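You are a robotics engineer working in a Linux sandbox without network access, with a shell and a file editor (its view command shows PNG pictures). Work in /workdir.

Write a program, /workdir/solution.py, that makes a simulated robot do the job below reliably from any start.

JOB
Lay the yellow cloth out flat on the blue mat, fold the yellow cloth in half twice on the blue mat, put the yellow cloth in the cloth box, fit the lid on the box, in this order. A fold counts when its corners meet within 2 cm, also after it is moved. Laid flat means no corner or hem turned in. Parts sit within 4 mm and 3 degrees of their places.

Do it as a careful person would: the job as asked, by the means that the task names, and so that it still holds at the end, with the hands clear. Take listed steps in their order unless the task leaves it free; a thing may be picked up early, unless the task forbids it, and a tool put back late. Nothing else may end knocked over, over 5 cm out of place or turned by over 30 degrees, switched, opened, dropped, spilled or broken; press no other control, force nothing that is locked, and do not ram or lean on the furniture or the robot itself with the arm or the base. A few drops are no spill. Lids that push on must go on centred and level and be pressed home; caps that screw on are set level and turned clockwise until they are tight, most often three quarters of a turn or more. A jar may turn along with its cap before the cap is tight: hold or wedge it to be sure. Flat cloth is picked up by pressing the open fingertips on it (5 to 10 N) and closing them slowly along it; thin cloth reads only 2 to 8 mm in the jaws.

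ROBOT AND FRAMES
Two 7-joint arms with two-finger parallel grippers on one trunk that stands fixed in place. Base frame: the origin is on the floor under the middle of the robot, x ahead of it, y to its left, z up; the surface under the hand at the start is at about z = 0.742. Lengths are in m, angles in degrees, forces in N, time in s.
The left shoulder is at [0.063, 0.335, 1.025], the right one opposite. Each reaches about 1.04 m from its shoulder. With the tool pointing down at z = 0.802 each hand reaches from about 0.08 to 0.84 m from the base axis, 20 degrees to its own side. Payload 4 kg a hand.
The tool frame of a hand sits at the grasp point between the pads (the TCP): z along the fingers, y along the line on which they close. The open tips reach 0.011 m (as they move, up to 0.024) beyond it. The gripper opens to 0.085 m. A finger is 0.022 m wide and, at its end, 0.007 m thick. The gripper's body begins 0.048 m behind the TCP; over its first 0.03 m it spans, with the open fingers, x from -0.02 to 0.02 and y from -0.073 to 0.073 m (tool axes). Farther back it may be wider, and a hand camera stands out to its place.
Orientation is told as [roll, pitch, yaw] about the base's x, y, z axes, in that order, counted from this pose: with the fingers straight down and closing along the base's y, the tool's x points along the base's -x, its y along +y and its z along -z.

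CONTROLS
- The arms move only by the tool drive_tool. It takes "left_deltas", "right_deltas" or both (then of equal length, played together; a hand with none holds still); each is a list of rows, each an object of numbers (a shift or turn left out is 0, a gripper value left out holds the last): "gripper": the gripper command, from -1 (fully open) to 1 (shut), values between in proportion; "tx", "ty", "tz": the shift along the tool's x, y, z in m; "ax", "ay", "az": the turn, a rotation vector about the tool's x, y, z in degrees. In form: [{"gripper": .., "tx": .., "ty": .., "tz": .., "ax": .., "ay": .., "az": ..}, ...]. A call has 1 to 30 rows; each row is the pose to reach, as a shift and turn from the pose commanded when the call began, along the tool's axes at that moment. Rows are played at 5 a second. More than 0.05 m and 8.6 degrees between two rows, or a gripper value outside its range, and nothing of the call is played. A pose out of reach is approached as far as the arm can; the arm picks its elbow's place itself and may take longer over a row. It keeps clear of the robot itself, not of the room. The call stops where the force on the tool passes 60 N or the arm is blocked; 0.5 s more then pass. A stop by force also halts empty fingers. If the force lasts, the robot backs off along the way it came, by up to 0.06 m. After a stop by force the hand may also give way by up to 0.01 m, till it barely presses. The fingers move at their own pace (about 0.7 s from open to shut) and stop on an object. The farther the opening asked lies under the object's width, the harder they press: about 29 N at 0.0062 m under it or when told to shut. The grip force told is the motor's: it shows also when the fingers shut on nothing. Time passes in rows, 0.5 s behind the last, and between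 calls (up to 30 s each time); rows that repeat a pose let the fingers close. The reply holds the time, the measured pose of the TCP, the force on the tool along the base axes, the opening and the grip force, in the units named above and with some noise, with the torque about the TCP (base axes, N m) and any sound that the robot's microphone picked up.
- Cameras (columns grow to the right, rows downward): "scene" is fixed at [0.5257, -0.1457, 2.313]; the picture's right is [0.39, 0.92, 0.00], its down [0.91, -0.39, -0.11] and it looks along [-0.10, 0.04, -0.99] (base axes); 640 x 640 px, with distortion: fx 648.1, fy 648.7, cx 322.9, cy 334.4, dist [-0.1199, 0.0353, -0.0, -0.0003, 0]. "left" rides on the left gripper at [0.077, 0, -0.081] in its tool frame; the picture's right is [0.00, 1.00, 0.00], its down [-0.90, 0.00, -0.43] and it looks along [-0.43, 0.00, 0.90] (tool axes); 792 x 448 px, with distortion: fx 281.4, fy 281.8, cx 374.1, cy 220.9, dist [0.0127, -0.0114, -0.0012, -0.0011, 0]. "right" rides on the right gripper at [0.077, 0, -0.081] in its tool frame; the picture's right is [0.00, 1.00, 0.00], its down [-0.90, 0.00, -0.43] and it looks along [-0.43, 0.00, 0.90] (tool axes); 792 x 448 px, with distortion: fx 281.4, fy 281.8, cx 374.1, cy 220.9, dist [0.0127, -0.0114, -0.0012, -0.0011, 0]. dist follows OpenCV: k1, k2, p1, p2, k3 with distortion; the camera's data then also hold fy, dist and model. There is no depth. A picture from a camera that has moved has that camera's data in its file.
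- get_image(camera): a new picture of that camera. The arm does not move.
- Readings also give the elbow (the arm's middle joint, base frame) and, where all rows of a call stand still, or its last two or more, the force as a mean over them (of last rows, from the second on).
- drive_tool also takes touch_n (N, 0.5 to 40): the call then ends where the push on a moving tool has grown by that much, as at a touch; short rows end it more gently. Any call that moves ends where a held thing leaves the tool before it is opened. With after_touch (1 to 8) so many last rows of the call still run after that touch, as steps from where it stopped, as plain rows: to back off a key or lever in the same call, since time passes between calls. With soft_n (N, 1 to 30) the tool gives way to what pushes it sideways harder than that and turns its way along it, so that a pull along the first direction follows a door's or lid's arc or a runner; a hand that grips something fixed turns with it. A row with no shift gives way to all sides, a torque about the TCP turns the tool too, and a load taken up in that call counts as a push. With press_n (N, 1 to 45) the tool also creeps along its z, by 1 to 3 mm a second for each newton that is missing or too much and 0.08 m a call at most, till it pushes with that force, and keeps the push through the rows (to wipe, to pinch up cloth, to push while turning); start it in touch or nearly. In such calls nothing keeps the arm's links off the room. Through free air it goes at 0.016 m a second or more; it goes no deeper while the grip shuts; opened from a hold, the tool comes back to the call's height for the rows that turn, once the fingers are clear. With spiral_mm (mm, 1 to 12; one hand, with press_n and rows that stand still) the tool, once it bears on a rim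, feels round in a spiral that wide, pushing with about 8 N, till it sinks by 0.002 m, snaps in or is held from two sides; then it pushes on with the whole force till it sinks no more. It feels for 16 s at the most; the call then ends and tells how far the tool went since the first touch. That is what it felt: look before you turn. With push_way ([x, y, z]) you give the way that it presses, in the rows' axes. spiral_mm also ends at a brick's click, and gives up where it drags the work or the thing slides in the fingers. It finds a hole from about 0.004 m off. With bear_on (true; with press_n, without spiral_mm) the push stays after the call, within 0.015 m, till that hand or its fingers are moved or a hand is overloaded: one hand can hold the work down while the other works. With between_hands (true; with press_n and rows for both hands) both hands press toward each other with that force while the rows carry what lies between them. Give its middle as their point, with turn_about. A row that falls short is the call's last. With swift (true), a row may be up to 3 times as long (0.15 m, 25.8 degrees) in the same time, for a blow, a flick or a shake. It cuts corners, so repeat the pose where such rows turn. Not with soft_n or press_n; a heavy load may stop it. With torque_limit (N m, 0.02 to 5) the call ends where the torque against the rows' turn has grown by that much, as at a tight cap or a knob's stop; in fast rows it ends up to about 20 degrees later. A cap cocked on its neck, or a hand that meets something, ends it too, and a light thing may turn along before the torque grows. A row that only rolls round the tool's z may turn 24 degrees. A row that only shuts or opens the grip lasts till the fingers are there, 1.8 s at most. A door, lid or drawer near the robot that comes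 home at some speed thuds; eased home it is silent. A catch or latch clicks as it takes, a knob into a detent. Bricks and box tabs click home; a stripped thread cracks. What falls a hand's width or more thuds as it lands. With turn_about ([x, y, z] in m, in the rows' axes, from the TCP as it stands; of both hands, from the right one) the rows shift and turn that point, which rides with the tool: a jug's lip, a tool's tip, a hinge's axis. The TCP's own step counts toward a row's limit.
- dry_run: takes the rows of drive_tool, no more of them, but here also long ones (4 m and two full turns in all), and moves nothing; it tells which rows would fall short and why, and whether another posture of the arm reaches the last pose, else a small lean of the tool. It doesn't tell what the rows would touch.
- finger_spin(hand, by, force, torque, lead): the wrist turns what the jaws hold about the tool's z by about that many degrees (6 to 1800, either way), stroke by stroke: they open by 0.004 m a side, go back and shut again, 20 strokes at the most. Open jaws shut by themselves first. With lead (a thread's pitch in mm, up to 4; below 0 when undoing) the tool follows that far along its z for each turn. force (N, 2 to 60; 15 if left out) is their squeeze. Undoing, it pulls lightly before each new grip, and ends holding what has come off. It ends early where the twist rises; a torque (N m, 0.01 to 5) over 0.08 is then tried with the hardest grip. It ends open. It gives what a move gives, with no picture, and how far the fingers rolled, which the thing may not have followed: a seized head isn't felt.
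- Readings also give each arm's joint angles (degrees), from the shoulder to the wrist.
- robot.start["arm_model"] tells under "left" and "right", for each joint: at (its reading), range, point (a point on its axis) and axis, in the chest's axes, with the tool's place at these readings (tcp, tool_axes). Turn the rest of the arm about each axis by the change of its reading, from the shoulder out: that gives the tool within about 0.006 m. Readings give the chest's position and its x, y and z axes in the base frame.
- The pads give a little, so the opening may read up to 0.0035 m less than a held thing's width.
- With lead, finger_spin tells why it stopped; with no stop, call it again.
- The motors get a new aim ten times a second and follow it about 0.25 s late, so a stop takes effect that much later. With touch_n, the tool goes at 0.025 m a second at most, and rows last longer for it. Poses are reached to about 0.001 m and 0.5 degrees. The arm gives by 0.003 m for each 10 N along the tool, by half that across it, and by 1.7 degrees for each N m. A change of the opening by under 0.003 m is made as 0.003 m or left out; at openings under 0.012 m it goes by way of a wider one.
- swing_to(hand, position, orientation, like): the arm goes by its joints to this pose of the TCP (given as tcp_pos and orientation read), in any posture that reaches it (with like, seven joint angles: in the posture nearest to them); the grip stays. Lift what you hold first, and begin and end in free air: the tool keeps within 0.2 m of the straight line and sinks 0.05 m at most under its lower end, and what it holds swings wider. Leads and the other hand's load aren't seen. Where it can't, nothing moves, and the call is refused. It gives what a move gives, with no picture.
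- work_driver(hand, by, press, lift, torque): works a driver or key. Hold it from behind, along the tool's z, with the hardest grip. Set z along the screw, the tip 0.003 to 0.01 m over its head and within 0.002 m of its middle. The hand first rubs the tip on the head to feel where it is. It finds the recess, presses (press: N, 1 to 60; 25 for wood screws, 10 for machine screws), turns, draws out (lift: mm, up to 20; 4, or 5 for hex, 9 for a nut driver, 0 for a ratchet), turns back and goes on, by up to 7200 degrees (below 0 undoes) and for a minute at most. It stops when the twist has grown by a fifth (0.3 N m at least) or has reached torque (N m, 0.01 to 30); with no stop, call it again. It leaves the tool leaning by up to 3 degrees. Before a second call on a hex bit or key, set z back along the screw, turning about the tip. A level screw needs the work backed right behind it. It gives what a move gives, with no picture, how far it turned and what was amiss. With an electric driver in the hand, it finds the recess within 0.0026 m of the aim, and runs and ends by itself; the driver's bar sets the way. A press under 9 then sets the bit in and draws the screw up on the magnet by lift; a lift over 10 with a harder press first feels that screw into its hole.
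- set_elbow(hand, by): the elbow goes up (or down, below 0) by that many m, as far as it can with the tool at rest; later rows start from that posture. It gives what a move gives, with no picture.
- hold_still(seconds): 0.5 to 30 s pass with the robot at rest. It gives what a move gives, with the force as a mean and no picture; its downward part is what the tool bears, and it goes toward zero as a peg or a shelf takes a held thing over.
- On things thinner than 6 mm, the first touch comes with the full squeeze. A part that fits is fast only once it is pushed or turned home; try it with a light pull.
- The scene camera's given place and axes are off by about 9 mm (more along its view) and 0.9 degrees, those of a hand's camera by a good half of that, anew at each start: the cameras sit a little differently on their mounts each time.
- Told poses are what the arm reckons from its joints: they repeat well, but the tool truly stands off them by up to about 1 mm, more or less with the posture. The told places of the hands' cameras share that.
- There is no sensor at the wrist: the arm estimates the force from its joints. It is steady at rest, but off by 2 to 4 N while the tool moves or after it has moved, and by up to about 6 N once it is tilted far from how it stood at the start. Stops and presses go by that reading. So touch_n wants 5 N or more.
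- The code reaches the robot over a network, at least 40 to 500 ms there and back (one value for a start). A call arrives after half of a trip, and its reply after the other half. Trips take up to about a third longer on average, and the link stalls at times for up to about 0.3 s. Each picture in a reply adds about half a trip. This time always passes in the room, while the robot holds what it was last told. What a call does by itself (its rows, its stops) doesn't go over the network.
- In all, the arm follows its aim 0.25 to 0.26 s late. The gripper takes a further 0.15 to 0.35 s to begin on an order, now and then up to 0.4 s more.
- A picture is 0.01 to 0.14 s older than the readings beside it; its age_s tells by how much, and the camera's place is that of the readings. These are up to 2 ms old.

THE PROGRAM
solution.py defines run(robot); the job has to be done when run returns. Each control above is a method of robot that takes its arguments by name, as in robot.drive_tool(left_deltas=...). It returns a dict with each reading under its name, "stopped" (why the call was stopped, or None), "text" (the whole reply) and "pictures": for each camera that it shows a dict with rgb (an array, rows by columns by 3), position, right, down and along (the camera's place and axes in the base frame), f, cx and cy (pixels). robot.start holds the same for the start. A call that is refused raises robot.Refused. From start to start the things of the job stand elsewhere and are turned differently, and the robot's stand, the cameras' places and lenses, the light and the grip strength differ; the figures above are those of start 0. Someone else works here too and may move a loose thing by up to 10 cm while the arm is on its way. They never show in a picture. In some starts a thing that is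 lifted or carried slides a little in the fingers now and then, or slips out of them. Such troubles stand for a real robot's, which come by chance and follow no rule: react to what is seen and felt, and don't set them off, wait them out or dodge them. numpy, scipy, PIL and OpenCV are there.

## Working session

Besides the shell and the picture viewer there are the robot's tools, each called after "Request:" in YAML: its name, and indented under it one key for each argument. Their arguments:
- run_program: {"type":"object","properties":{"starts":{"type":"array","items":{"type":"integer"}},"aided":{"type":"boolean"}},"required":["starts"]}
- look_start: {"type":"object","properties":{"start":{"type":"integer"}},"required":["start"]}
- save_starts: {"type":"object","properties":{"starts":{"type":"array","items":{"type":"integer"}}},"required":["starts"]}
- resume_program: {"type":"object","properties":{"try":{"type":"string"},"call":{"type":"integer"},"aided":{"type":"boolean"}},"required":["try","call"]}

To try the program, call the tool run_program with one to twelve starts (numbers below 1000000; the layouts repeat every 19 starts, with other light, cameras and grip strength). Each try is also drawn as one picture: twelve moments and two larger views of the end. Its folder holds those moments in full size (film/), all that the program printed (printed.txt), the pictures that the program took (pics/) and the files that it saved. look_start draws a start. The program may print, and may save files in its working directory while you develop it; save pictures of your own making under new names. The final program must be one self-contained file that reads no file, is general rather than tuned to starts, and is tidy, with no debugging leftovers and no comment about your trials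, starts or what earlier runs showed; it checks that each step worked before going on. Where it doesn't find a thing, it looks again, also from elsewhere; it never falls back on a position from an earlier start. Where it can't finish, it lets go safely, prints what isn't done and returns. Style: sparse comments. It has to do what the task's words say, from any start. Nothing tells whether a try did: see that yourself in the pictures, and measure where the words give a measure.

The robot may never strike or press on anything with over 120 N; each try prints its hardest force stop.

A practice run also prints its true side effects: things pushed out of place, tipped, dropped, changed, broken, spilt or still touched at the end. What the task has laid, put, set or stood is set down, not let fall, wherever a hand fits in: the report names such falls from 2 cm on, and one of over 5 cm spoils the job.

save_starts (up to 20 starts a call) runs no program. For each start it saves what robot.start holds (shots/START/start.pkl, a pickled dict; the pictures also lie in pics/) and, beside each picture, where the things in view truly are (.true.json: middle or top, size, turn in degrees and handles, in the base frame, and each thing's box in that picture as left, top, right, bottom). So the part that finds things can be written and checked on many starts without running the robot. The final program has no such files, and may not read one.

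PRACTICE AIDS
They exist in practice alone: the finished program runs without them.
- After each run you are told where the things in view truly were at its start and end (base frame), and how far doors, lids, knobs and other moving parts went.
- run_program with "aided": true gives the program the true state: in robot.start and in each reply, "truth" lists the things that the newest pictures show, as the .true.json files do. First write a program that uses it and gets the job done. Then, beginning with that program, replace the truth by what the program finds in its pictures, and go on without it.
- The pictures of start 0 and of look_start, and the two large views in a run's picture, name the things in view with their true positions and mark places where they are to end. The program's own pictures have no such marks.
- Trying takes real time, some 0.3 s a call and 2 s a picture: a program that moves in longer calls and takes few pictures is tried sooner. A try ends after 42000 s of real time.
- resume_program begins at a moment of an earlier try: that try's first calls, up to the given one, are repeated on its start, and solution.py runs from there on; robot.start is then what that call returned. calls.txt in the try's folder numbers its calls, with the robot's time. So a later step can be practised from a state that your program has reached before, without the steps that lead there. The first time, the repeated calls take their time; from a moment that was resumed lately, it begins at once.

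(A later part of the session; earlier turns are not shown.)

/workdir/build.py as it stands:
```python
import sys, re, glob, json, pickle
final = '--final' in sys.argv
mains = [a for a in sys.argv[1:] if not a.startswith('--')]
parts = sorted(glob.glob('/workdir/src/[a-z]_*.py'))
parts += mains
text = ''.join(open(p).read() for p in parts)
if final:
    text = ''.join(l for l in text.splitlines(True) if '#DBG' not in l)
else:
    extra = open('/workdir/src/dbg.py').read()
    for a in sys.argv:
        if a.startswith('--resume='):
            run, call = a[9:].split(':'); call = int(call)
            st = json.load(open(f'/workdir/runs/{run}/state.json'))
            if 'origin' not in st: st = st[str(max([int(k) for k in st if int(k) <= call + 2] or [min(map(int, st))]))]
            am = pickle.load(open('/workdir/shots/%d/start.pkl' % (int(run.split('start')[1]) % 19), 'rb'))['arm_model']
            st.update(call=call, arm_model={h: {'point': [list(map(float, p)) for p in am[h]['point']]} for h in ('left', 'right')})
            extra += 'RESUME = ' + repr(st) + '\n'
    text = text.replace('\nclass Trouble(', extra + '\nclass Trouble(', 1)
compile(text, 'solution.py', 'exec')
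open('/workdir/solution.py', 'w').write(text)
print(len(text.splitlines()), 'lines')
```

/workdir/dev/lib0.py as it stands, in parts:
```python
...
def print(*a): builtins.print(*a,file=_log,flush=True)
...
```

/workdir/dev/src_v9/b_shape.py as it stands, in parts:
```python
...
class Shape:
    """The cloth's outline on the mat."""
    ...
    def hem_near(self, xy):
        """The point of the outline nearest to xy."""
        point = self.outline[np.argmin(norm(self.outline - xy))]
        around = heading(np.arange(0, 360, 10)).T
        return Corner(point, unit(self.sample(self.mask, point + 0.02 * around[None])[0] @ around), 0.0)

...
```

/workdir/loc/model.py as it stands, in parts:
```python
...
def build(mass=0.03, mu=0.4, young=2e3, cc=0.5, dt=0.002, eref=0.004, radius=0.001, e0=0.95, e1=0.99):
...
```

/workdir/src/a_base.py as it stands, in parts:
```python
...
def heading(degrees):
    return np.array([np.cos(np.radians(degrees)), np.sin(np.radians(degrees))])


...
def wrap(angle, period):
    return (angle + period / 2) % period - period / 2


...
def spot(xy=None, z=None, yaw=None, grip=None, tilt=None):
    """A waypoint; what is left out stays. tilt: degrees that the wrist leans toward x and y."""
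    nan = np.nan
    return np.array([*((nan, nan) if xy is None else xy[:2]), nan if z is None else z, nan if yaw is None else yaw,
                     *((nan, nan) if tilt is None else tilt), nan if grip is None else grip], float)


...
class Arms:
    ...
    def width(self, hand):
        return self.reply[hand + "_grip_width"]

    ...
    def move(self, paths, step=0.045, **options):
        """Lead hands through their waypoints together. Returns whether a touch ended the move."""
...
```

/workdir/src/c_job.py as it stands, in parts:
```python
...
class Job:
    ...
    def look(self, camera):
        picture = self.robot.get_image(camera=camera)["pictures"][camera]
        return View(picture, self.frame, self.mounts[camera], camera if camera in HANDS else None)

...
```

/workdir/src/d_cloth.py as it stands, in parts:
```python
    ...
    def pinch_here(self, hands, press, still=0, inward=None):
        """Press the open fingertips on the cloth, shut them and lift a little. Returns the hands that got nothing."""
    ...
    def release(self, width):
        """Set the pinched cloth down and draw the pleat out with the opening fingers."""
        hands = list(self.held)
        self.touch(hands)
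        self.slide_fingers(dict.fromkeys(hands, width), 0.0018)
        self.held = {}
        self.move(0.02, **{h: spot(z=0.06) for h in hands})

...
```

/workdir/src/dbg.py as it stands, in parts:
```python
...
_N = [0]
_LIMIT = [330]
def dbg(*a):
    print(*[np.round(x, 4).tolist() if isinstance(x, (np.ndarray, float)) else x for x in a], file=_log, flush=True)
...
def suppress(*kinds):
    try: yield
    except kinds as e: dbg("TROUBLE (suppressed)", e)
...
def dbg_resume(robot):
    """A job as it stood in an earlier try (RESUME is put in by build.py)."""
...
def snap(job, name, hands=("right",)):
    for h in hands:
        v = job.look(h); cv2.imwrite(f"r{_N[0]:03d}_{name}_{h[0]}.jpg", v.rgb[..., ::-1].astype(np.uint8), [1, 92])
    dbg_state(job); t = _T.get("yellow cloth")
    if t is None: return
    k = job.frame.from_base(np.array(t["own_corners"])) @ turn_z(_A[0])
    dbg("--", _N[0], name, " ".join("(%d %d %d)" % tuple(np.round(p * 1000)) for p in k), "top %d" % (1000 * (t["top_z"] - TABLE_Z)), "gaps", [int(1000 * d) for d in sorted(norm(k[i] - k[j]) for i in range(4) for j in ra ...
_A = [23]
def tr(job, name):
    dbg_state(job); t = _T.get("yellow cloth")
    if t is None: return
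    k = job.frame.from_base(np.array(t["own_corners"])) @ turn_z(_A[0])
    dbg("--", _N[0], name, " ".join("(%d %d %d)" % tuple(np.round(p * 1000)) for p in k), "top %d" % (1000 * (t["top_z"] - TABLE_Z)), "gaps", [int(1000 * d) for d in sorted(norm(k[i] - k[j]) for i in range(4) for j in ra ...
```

View /tmp/a.png

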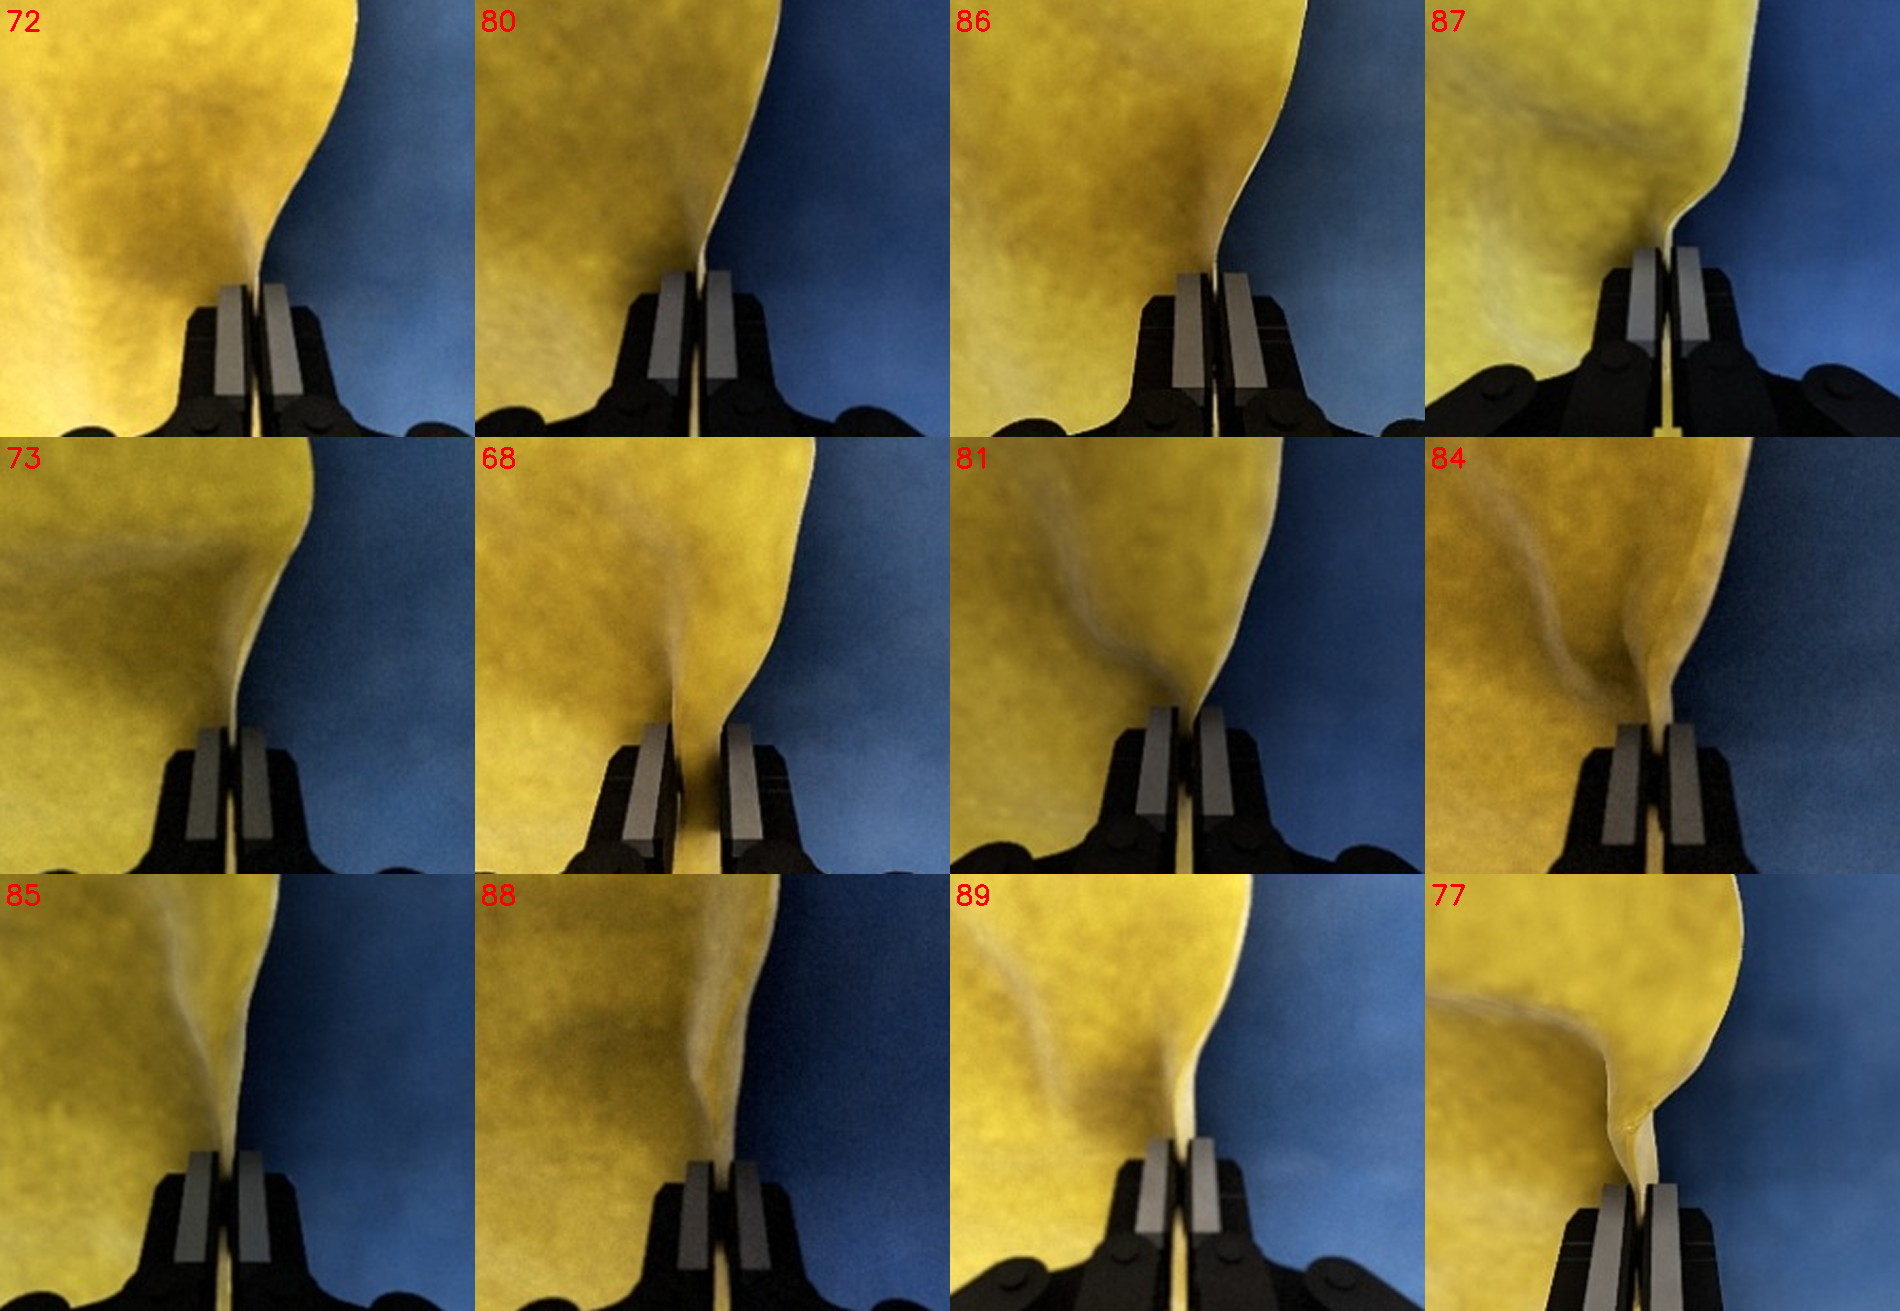

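```bash
cd /workdir && grep -h -E "0\.085\)|way, z" runs/0[6-9]*/solution.py | grep -v OPEN | sort | uniq -c | sort -rn | cut -c1-220 | head -20; sed -n '/STEP putting/,/boxed/p' runs/098_start86/log.txt | cut -c1-130
```

```text
    105             self.move(0.015, right=[spot(z=0.035)] + [spot(box.centre + way * body, z, box.yaw - 180, None, (0, 0)) for way, z in path])
    102         for path in (((0.19, 0.035),), ((0.15, 0.085), (0.06, 0.085), (-0.025, 0.06), (-0.075, 0.02))):
      3         for path in (((0.19, 0.035),), ((0.15, 0.085), (0.06, 0.085), (-0.02, 0.06), (-0.065, 0.02))):
      2         for path in (((0.19, 0.035),), ((0.15, 0.085), (0.06, 0.085)), ((-0.025, 0.06), (-0.09, 0.02))):
      2             self.move(0.015, right=[spot(box.centre + way * body, z, box.yaw - 90, None, (0, 0)) for way, z in path])
      1         def at(ahead, z, lean): return {h: spot(s[:2] + (ahead + 0.165) * way, z, s[3], 0, s[4:6] + lean * way) for h, s in start.items()}
STEP putting the cloth in the box
    #163 t=318.2 r [-0.0456, -0.3446, 0.2697] err 0.0004 yaw -23 F [-0.8, -0.4, 0.4] w 0.0852 0.0 q [-50, 18, -53, 94, 15, 75, 155
measure box [-0.0458, -0.3448] 0.1138 [0.2494, 0.2494]
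  TRUE cloth box [-0.0458, -0.3447, 0.022] yaw 0.4 tilt 0
    #165 t=324.3 r [-0.0069, -0.0575, 0.0894] err 0.0008 yaw -177 F [0.9, 1.3, -0.2] w 0.0412 0.0 q [22, 33, -11, 100, 8, 48, -29]
    #167 t=326.1 r [-0.0055, -0.0898, 0.0301] err 0.0003 yaw -177 F [-0.2, 1.1, -0.1] w 0.038 0.0 q [15, 38, -12, 106, 7, 35, -23]
    #168 t=329.3 r [-0.0058, -0.0795, 0.0011] err 0.0002 yaw -177 F [-0.9, 0.5, 0.4] w 0.038 0.0 q [17, 42, -11, 107, 8, 31, -25] 
    #169 t=330.1 r [-0.0059, -0.0796, 0.0011] err 0.0002 yaw -177 F [-0.9, 0.5, 0.4] w 0.038 0.0 q [17, 42, -11, 107, 8, 31, -25] 
    #170 t=331.3 r [-0.0058, -0.0796, -0.0009] err 0.0171 yaw -177 F [-0.6, -1.1, 0.1] w 0.0384 0.0 q [17, 42, -10, 107, 8, 31, -2
    #171 t=334.3 r [-0.0055, -0.068, 0.0009] err 0.0033 yaw -177 F [-1.8, -1.9, 4.4] w 0.0016 31.4 q [19, 42, -10, 106, 7, 32, -26
SHUT r:1.6/31
    #172 t=335.4 r [-0.0072, -0.0678, 0.0149] err 0.0007 yaw -177 F [-1.2, 0.8, -1.5] w 0.0016 31.1 q [19, 40, -11, 106, 7, 34, -2
GRIP 0 r:1.6/31
-- 173 gather (-81 99 6) (-81 93 1) (-89 103 2) (-90 103 4) top 29 gaps [2, 7, 10, 10, 12, 13]
    #174 t=338.0 r [-0.0469, -0.1546, 0.0347] err 0.0007 yaw -180 F [-2.2, 2.5, -3.1] w 0.0016 31.5 q [12, 33, -9, 117, 8, 31, -22
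-- 174 drawn (-108 25 5) (-104 23 1) (-110 36 2) (-111 35 6) top 49 gaps [14, 15]
    #175 t=343.2 r [-0.045, -0.4195, 0.0189] err 0.0013 yaw -180 F [-2.1, 2.4, -2.3] w 0.0016 31.6 q [-26, 36, -8, 114, 9, 31, 16]
-- 175 drawn (-175 -294 12) (-164 -237 5) (-162 -219 6) (-162 -220 11) top 35 gaps [75, 76]
    #176 t=344.0 r [-0.0457, -0.4194, 0.0126] err 0.0014 yaw -180 F [0.1, 1.2, -2.3] w 0.0016 31.3 q [-26, 37, -8, 114, 9, 30, 16]
    #177 t=345.3 r [-0.0449, -0.4196, 0.0054] err 0.0234 yaw -180 F [-1.4, 1.0, -1.3] w 0.0016 31.6 q [-26, 38, -7, 114, 9, 29, 16
    #178 t=348.3 r [-0.045, -0.4202, 0.0044] err 0.0017 yaw -180 F [-1.8, 1.1, 2.1] w 0.0304 0.0 q [-26, 38, -8, 114, 9, 29, 16] 
    #179 t=349.7 r [-0.0451, -0.4198, 0.0602] err 0.0004 yaw -180 F [-1.8, 1.3, -1.0] w 0.0304 0.1 q [-27, 31, -9, 111, 7, 38, 17]
-- 179 released (-174 -282 11) (-161 -226 5) (-159 -207 6) (-160 -207 10) top 35 gaps [76, 77]
    #180 t=355.1 r [-0.0459, -0.3445, 0.2698] err 0.0004 yaw -23 F [-0.8, 1.9, -0.7] w 0.0852 0.0 q [-50, 18, -54, 95, 15, 75, 156
measure box [-0.0457, -0.3448] 0.1189 [0.2495, 0.2495]
  TRUE cloth box [-0.0458, -0.3447, 0.022] yaw 0.4 tilt 0
[182] boxed cover 0.273 rect 0.183x0.195 yaw -2 misfit 0.017 corners [([0.05, -0.244], -143, 0.8), ([-0.12, -0.424], 58, 0.75), ([
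```

```bash
cd /workdir && cat > dev/x49.py <<'E'

def run(robot):
    job = self = dbg_resume(robot); arms = job.arms; _LIMIT[0] = _N[0] + 60
    try:
        arms.at["right"][3] = -180 + wrap(arms.at["right"][3] + 180, 360); arms.at["left"][3] = wrap(arms.at["left"][3], 360)
        yaw = arms.at["right"][3] + 180; body = heading(yaw + 90); _A[0] = 0
        xy = Shape([self.look("right")]).hem_near(arms.at["right"][:2] - 0.03 * body).xy; tr(self, "first")
        self.move(0.03, right=spot(xy - 0.0015 * body, 0.03, grip=0.0385, tilt=-3.3 * body))
        self.move(0.004, right=[spot(z=0.001), spot(), spot(xy + 0.0085 * body), spot()])
        self.pinch_here(["right"], 0.003, body); snap(self, "g1")
        for _ in range(2):
            if not (SECOND and arms.width("right") < THIN): break
            at = arms.at["right"][:2]
            with suppress(Slipped):
                self.move(0.005, right=[spot(z=0.004), spot(), spot(at + (SECOND / 2 - 0.001) * body, grip=SECOND), spot(), spot()])
            self.move(0.005, right=spot(at + (SECOND / 2 - 0.001) * body, 0.004, grip=SECOND)); snap(self, "open")
            self.pinch_here(["right"], 0.003, body); snap(self, "g2")
        box, body = self.box, heading(self.box.yaw + 90)
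        for step, path in PATHS:
            self.move(step, right=[spot(z=max(arms.at["right"][2], 0.035 * (path[0][0] > 0.18)))] + [spot(box.centre + way * body, z, box.yaw - 180, None, (0, 0)) for way, z in path])
            snap(self, "drawn")
        if PATHS: self.release(0.03); snap(self, "rel")
    except Exception:
        dbg(_tb.format_exc()); print(_tb.format_exc()[-60:])
E
cat > dev/g2.sh <<'E'
cd /workdir; (cat dev/x49.py; echo "SECOND, THIN, PATHS = $2") > /tmp/x.py; python3 build.py /tmp/x.py --resume=$1
E
cat dev/sv.sh; bash dev/g2.sh 098_start86:165 "0.02, 0.0022, [(0.015, [(0.19, 0.035)]), (0.015, [(0.15, 0.085), (0.08, 0.085)]), (0.01, [(0.04, 0.04)]), (0.008, [(0.015, 0.025)]), (0.008, [(-0.01, 0.02)]), (0.008, [(-0.035, 0.02)]), (0.01, [(-0.078, 0.02)])]"
```

```text
cd /workdir; date; cat runs/$1_*/log.txt | grep -E "^--|GRIP|SHUT|OK|STAGG|Error|Trouble" | cut -c1-150; python3 - $1 <<'F'
import cv2,glob,numpy as np,sys
ims=[]
for f in sorted(glob.glob(f'/workdir/runs/{sys.argv[1]}_*/r*.jpg')):
    i=cv2.imread(f)[40:400,160:600].copy(); cv2.putText(i,f.split('/')[-1],(5,20),0,0.7,(0,0,255),2); ims.append(i)
for f in glob.glob(f'/workdir/runs/{sys.argv[1]}_*/m*boxed.jpg'): ims.append(cv2.imread(f)[80:440,110:550])
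while len(ims)%4: ims.append(ims[0]*0)
cv2.imwrite('/tmp/a.png',np.vstack([np.hstack(ims[i:i+4]) for i in range(0,len(ims),4)]))
F
1665 lines
```

Request:
resume_program:
  try: "098_start86"
  call: 165
  aided: true

```text
start 86: the program ran to its end; ended at 375 s after 35 calls; force stops 0; side effects: none; picture: runs/099_start86/film.png
truly, at the start (base frame, m): yellow cloth middle [0.454, 0.008, 0.759], its own corners [[0.424, 0.048, 0.742], [0.358, -0.033, 0.751], [0.498, -0.059, 0.747], [0.517, 0.138, 0.746]], 31% lying open; blue mat top [0.461, -0.048, 0.742], turned -176.0 degrees; cloth box top [0.436, -0.394, 0.746], turned -86.0 degrees; box lid middle [0.404, 0.31, 0.761], turned -125.0 degrees; cloth box middle [0.436, -0.394, 0.764], turned -86.0 degrees
truly, at the end (base frame, m): yellow cloth middle [0.433, -0.405, 0.751], its own corners [[0.348, -0.385, 0.758], [0.35, -0.331, 0.747], [0.34, -0.318, 0.747], [0.344, -0.366, 0.781]], 26% lying open; blue mat top [0.461, -0.048, 0.742], turned -176.0 degrees; cloth box top [0.436, -0.394, 0.746], turned -86.0 degrees; box lid middle [0.356, 0.376, 0.761], turned -86.0 degrees; cloth box middle [0.436, -0.394, 0.764], turned -86.0 degrees; flanged steel tube middle [0.384, 0.6, 0.77], turned -86.0 degrees; short steel stub middle [0.304, 0.59, 0.758], turned -86.0 degrees; small copper blank middle [0.488, 0.588, 0.77], turned 4.0 degrees; small copper blank middle [0.486, 0.632, 0.77], turned 4.0 degrees
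```

```bash
cd /workdir; bash dev/sv.sh 099
```

```text
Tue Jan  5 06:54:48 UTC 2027
-- 166 first (-95 85 6) (-95 77 1) (-104 87 2) (-105 86 4) top 25 gaps [13, 13]
SHUT r:8.0/8
GRIP 0 r:2.0/38
-- 173 g1 (-96 80 6) (-94 77 1) (-104 87 2) (-105 85 5) top 30 gaps [3, 6, 10, 11, 14, 14]
-- 176 open (-96 81 6) (-94 77 1) (-104 87 2) (-105 85 5) top 28 gaps [3, 7, 9, 10, 14, 14]
SHUT r:7.2/6
GRIP 0 r:2.4/41
-- 181 g2 (-96 82 6) (-94 77 1) (-104 87 2) (-105 87 5) top 39 gaps [3, 7, 9, 9, 14, 15]
-- 183 drawn (-118 -13 6) (-118 -17 1) (-126 -6 2) (-127 -7 5) top 59 gaps [3, 6, 10, 10, 13, 14]
-- 185 drawn (-131 -148 5) (-128 -154 1) (-138 -144 2) (-139 -144 4) top 108 gaps [2, 7, 9, 9, 14, 15]
-- 187 drawn (-137 -191 16) (-129 -202 8) (-140 -192 2) (-141 -190 6) top 64 gaps [4, 10, 14, 16, 16, 17]
-- 189 drawn (-139 -253 29) (-132 -223 33) (-142 -228 48) (-142 -235 47) top 51 gaps [7, 18, 20, 25, 30, 31]
-- 191 drawn (-133 -270 15) (-128 -223 18) (-137 -224 35) (-138 -259 36) top 44 gaps [19, 24, 35, 40, 47, 50]
-- 193 drawn (-133 -293 15) (-127 -239 5) (-137 -227 5) (-137 -279 37) top 43 gaps [15, 26, 51, 54, 61, 67]
-- 195 drawn (-132 -336 15) (-127 -283 5) (-136 -269 5) (-136 -319 38) top 44 gaps [16, 29, 50, 54, 59, 68]
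-- 200 rel (-133 -330 16) (-128 -277 5) (-137 -263 5) (-136 -311 39) top 39 gaps [16, 30, 49, 55, 58, 68]
```

View /tmp/a.png

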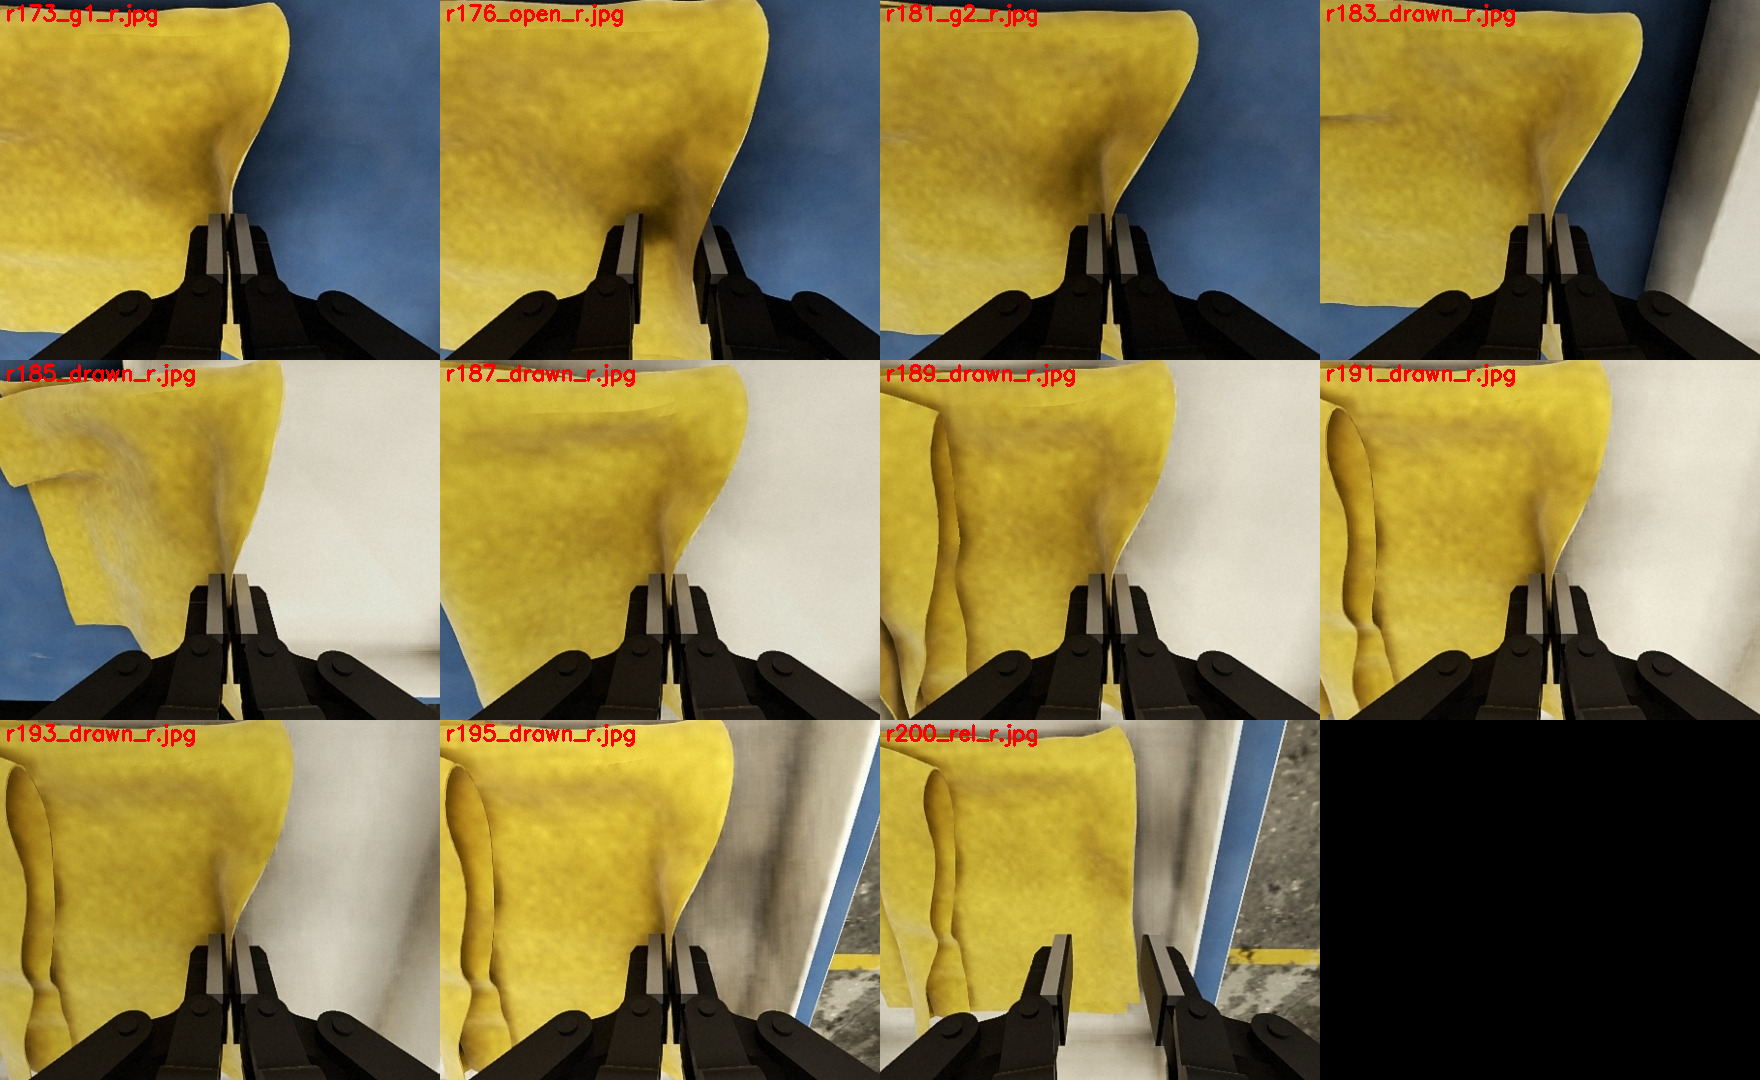

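```bash
cd /workdir && bash dev/g2.sh 098_start86:165 "0.02, 0.0022, [(0.015, [(0.19, 0.035)]), (0.015, [(0.15, 0.085), (0.09, 0.105), (0.05, 0.105)]), (0.01, [(0.03, 0.105)]), (0.01, [(0.01, 0.102)]), (0.01, [(-0.01, 0.09)]), (0.01, [(-0.04, 0.06)]), (0.01, [(-0.072, 0.02)])]"
```

```text
1665 lines
```

Request:
resume_program:
  try: "098_start86"
  call: 165
  aided: true

```text
start 86: the program ran to its end; ended at 391 s after 44 calls; force stops 0; side effects: none; picture: runs/100_start86/film.png
truly, at the start (base frame, m): yellow cloth middle [0.454, 0.008, 0.759], its own corners [[0.424, 0.048, 0.742], [0.358, -0.033, 0.751], [0.498, -0.059, 0.747], [0.517, 0.138, 0.746]], 31% lying open; blue mat top [0.461, -0.048, 0.742], turned -176.0 degrees; cloth box top [0.436, -0.394, 0.746], turned -86.0 degrees; box lid middle [0.404, 0.31, 0.761], turned -125.0 degrees; cloth box middle [0.436, -0.394, 0.764], turned -86.0 degrees
truly, at the end (base frame, m): yellow cloth middle [0.431, -0.385, 0.75], its own corners [[0.322, -0.345, 0.747], [0.353, -0.308, 0.747], [0.347, -0.292, 0.748], [0.346, -0.293, 0.752]], 27% lying open; blue mat top [0.461, -0.048, 0.742], turned -176.0 degrees; cloth box top [0.436, -0.394, 0.746], turned -86.0 degrees; box lid middle [0.356, 0.376, 0.761], turned -86.0 degrees; cloth box middle [0.436, -0.394, 0.764], turned -86.0 degrees; flanged steel tube middle [0.384, 0.6, 0.77], turned -86.0 degrees; short steel stub middle [0.304, 0.59, 0.758], turned -86.0 degrees; small copper blank middle [0.488, 0.588, 0.77], turned 4.0 degrees; flanged steel tube middle [0.309, 0.665, 0.77], turned -86.0 degrees; bronze bellows middle [0.389, 0.675, 0.777], turned -86.0 degrees
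```

```bash
cd /workdir && bash dev/sv.sh 100
```

```text
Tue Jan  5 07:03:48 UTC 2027
-- 166 first (-95 85 6) (-95 77 1) (-104 87 2) (-105 86 4) top 25 gaps [13, 13]
SHUT r:2.8/7
GRIP 0 r:2.0/4
GRIP 1 r:1.6/40
-- 174 g1 (-103 68 5) (-95 77 1) (-104 86 2) (-105 85 5) top 29 gaps [3, 12, 13, 13, 17, 18]
-- 177 open (-104 70 5) (-95 77 1) (-104 87 2) (-105 86 5) top 26 gaps [3, 12, 13, 14, 16, 17]
SHUT r:3.2/5
GRIP 0 r:1.6/41
-- 182 g2 (-104 69 5) (-95 77 1) (-104 87 2) (-105 85 5) top 30 gaps [3, 13, 13, 13, 16, 18]
-- 185 open (-104 70 4) (-95 77 1) (-104 87 2) (-105 86 5) top 27 gaps [3, 12, 13, 14, 16, 17]
SHUT r:6.0/5
GRIP 0 r:2.0/41
-- 190 g2 (-105 70 4) (-95 77 1) (-104 87 2) (-105 86 5) top 31 gaps [3, 13, 13, 14, 16, 17]
-- 192 drawn (-126 -22 3) (-102 -4 1) (-110 7 2) (-111 6 5) top 51 gaps [3, 13, 14, 30, 31, 33]
-- 194 drawn (-146 -202 25) (-118 -182 1) (-126 -164 1) (-126 -164 2) top 120 gaps [1, 19, 19, 42, 48, 49]
-- 196 drawn (-149 -211 44) (-118 -210 2) (-127 -184 2) (-127 -183 4) top 121 gaps [2, 27, 28, 52, 53, 54]
-- 198 drawn (-148 -232 43) (-118 -200 32) (-127 -191 24) (-128 -188 31) top 117 gaps [7, 15, 15, 45, 49, 49]
-- 200 drawn (-151 -289 5) (-123 -249 5) (-128 -232 6) (-129 -233 10) top 103 gaps [4, 17, 17, 48, 59, 61]
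-- 202 drawn (-151 -289 5) (-121 -251 5) (-127 -233 5) (-128 -234 9) top 73 gaps [4, 18, 18, 48, 59, 60]
-- 204 drawn (-149 -303 5) (-119 -266 5) (-124 -249 6) (-125 -250 10) top 41 gaps [4, 18, 18, 48, 59, 60]
-- 209 rel (-157 -289 5) (-123 -254 5) (-128 -237 6) (-129 -238 10) top 32 gaps [4, 17, 17, 48, 57, 58]
```

View /tmp/a.png

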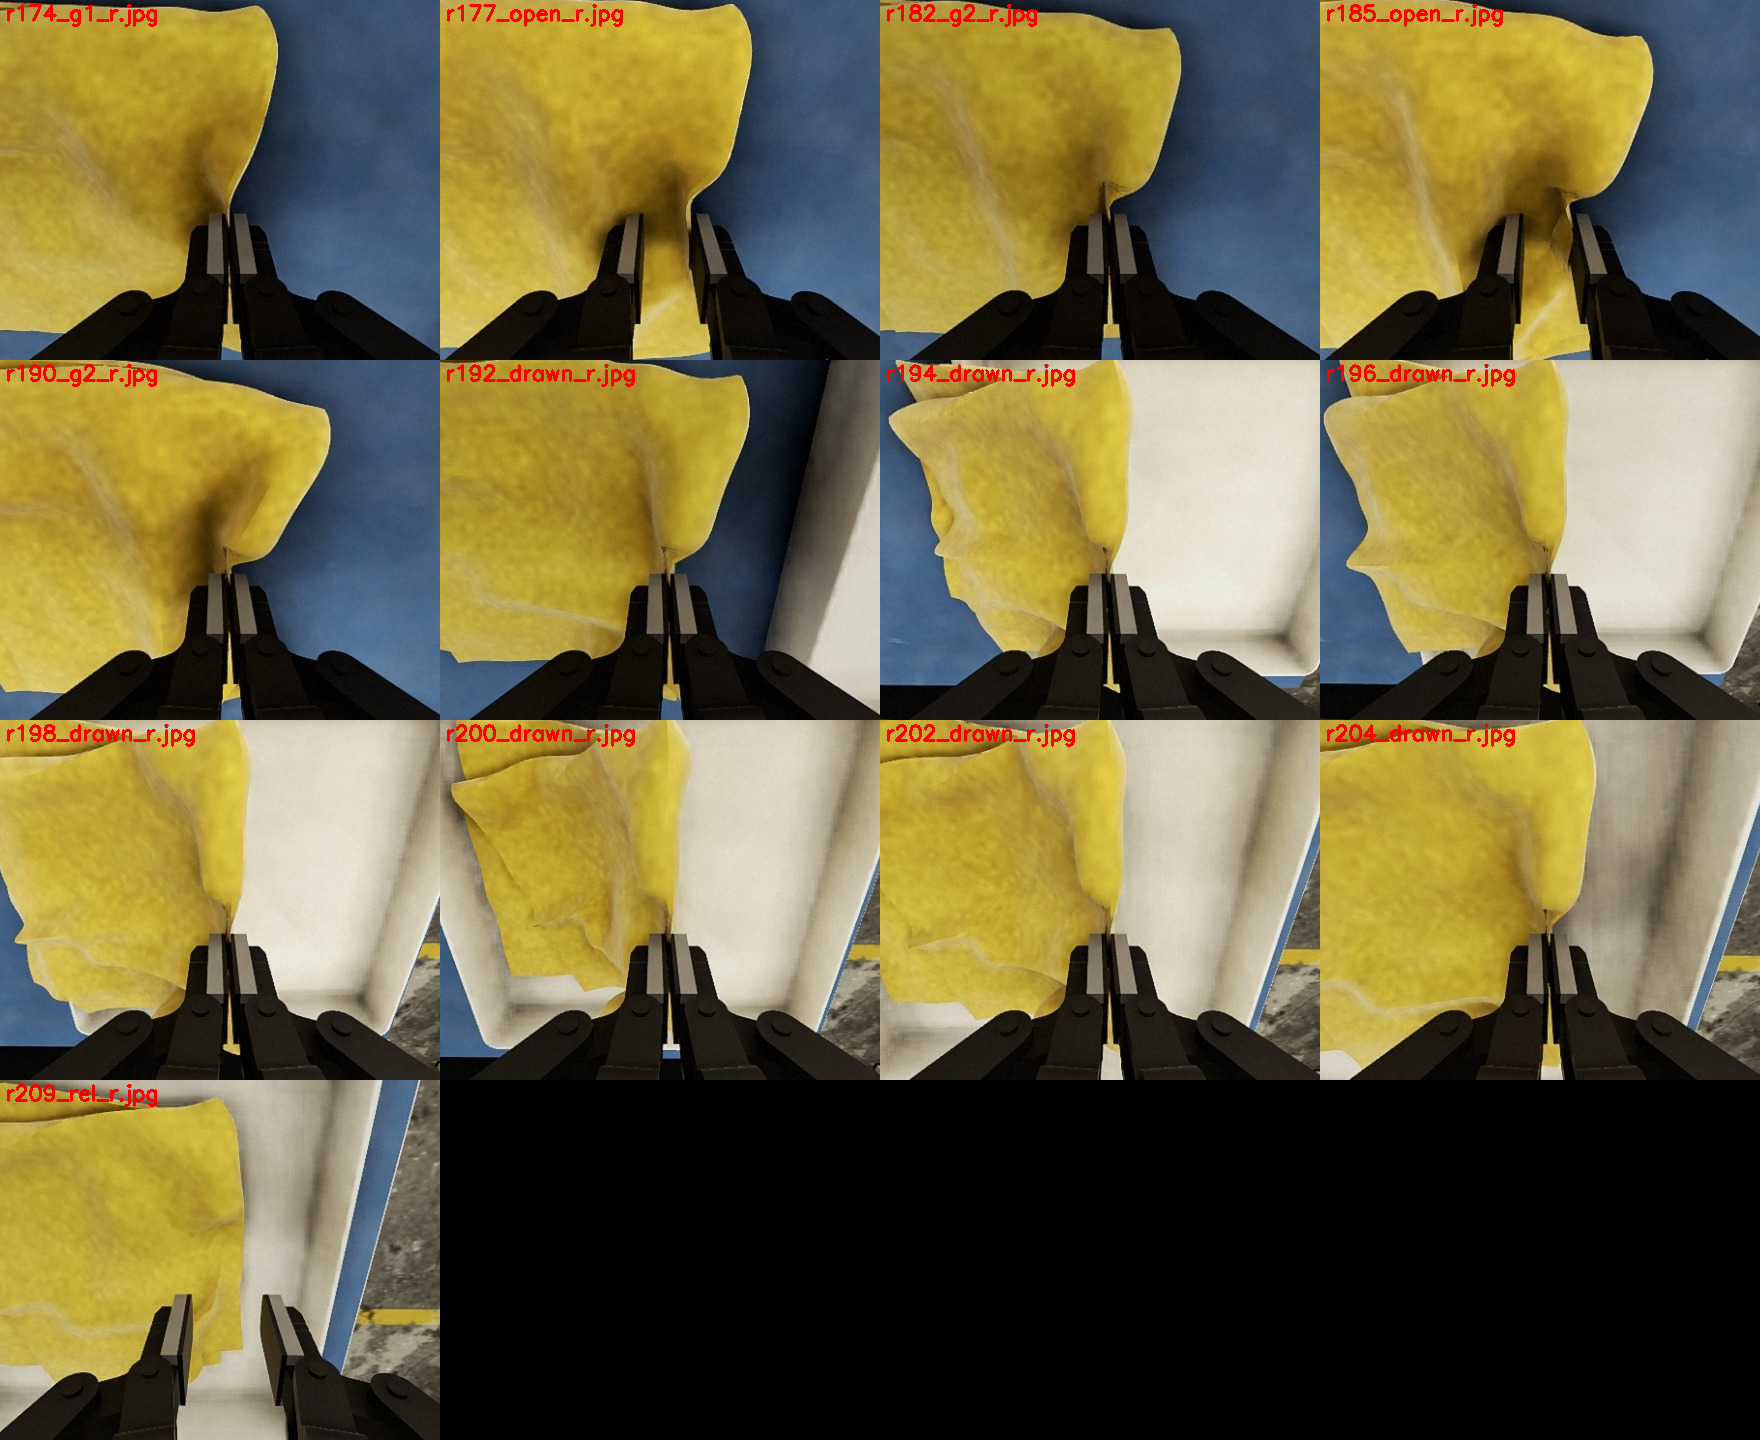

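```bash
cd /workdir && grep "^    #" runs/100_start86/log.txt | head -22 | cut -c1-110; echo;  grep "^    #" runs/099_start86/log.txt | head -12 | cut -c1-110
```

```text
    #167 t=326.1 r [-0.0057, -0.0896, 0.0307] err 0.0009 yaw -176 F [0.8, 1.2, -0.2] w 0.038 0.1 q [15, 38, -1
    #168 t=329.4 r [-0.0061, -0.0795, 0.0012] err 0.0003 yaw -176 F [0.6, 1.7, -0.5] w 0.038 0.0 q [17, 42, -1
    #169 t=330.1 r [-0.006, -0.0795, 0.0015] err 0.0005 yaw -176 F [0.5, 1.7, -0.5] w 0.038 0.2 q [17, 42, -11
    #170 t=331.2 r [-0.0053, -0.0793, -0.0006] err 0.0175 yaw -176 F [-0.7, -0.8, -0.1] w 0.038 0.1 q [17, 42,
    #171 t=338.3 r [-0.0044, -0.0678, 0.001] err 0.0033 yaw -177 F [2.9, -2.0, 5.2] w 0.0028 7.3 q [19, 42, -1
    #172 t=339.4 r [-0.0064, -0.0682, 0.0149] err 0.0008 yaw -177 F [-0.1, 0.8, -0.4] w 0.002 4.2 q [19, 40, -
    #173 t=342.6 r [-0.0065, -0.0679, 0.0149] err 0.0007 yaw -177 F [-2.0, 1.5, 1.7] w 0.0016 40.3 q [19, 40, 
    #175 t=345.5 r [-0.0077, -0.0586, 0.0035] err 0.0013 yaw -177 F [-1.1, 0.1, -0.5] w 0.0196 0.0 q [20, 42, 
    #176 t=346.3 r [-0.0077, -0.0586, 0.0036] err 0.0012 yaw -177 F [-1.1, 0.1, -0.6] w 0.0196 0.1 q [20, 42, 
    #178 t=347.2 r [-0.0077, -0.0586, 0.0035] err 0.0013 yaw -177 F [-1.1, 0.2, -0.6] w 0.0196 0.0 q [20, 42, 
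    #179 t=348.4 r [-0.0073, -0.0582, 0.0008] err 0.0189 yaw -177 F [-2.4, 0.0, -0.4] w 0.02 0.1 q [20, 42, -1
    #180 t=354.6 r [-0.0057, -0.057, 0.0011] err 0.0036 yaw -177 F [-2.5, -1.7, 6.2] w 0.0032 4.9 q [21, 42, -
    #181 t=356.3 r [-0.0072, -0.0564, 0.0148] err 0.0007 yaw -177 F [0.6, 0.6, -0.1] w 0.0016 40.6 q [20, 40, 
    #183 t=358.6 r [-0.0076, -0.047, 0.0039] err 0.0005 yaw -177 F [-2.1, 0.1, -1.3] w 0.0196 0.0 q [22, 42, -
    #184 t=359.4 r [-0.0076, -0.047, 0.004] err 0.0005 yaw -177 F [-2.1, 0.0, -1.4] w 0.0196 0.0 q [22, 42, -1
    #186 t=360.3 r [-0.0076, -0.047, 0.004] err 0.0005 yaw -177 F [-2.1, 0.1, -1.4] w 0.0196 0.1 q [22, 42, -1
    #187 t=361.5 r [-0.0069, -0.0465, 0.0009] err 0.0190 yaw -177 F [1.6, 1.0, 0.5] w 0.0196 0.5 q [22, 42, -1
    #188 t=367.8 r [-0.0067, -0.0457, 0.0011] err 0.0034 yaw -177 F [-0.8, -1.7, 3.6] w 0.006 5.4 q [22, 42, -
    #189 t=369.5 r [-0.008, -0.0443, 0.0147] err 0.0011 yaw -177 F [-0.8, -0.4, -1.1] w 0.002 40.7 q [22, 41, 
    #191 t=372.4 r [-0.0463, -0.1557, 0.0346] err 0.0009 yaw -180 F [-1.8, 0.8, -2.2] w 0.002 40.1 q [14, 32, 
    #193 t=375.9 r [-0.0455, -0.296, 0.1039] err 0.0016 yaw -180 F [-1.8, 0.4, -1.8] w 0.002 40.7 q [-9, 23, -
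    #195 t=377.2 r [-0.0457, -0.3152, 0.1058] err 0.0009 yaw -180 F [-1.6, 1.1, -0.6] w 0.002 40.9 q [-12, 23,

    #167 t=326.2 r [-0.0059, -0.0898, 0.0306] err 0.0010 yaw -176 F [0.6, 0.9, -1.0] w 0.038 0.1 q [16, 38, -1
    #168 t=329.4 r [-0.006, -0.0799, 0.0014] err 0.0006 yaw -176 F [0.4, 0.6, -0.6] w 0.038 0.0 q [18, 41, -10
    #169 t=330.1 r [-0.006, -0.0799, 0.0015] err 0.0007 yaw -176 F [0.4, 0.6, -0.7] w 0.038 0.1 q [18, 41, -10
    #170 t=331.2 r [-0.0053, -0.0798, -0.0007] err 0.0174 yaw -176 F [-0.7, -1.7, -1.2] w 0.038 0.1 q [18, 42,
    #171 t=338.4 r [-0.0037, -0.0674, 0.0019] err 0.0045 yaw -177 F [0.9, -2.2, 6.2] w 0.008 8.4 q [19, 42, -1
    #172 t=340.1 r [-0.007, -0.0676, 0.0146] err 0.0010 yaw -177 F [-0.2, -0.4, 0.7] w 0.002 38.0 q [19, 40, -
    #174 t=342.5 r [-0.0076, -0.0589, 0.003] err 0.0014 yaw -177 F [-1.2, 0.4, -1.8] w 0.02 0.1 q [20, 42, -10
    #175 t=343.3 r [-0.0076, -0.0589, 0.0031] err 0.0013 yaw -177 F [-1.3, 0.4, -1.7] w 0.02 0.1 q [20, 42, -1
    #177 t=344.2 r [-0.0076, -0.0589, 0.0031] err 0.0013 yaw -177 F [-1.3, 0.4, -1.7] w 0.02 0.1 q [20, 42, -1
    #178 t=345.4 r [-0.0068, -0.0584, 0.0009] err 0.0189 yaw -177 F [-0.3, 1.0, -1.2] w 0.02 0.0 q [21, 42, -1
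    #179 t=351.7 r [-0.0058, -0.0569, 0.0009] err 0.0031 yaw -177 F [-1.4, 0.2, 6.0] w 0.0072 6.0 q [21, 42, -
    #180 t=353.4 r [-0.0074, -0.0565, 0.0147] err 0.0007 yaw -177 F [0.2, 0.7, -1.7] w 0.0024 40.6 q [21, 40, 
```

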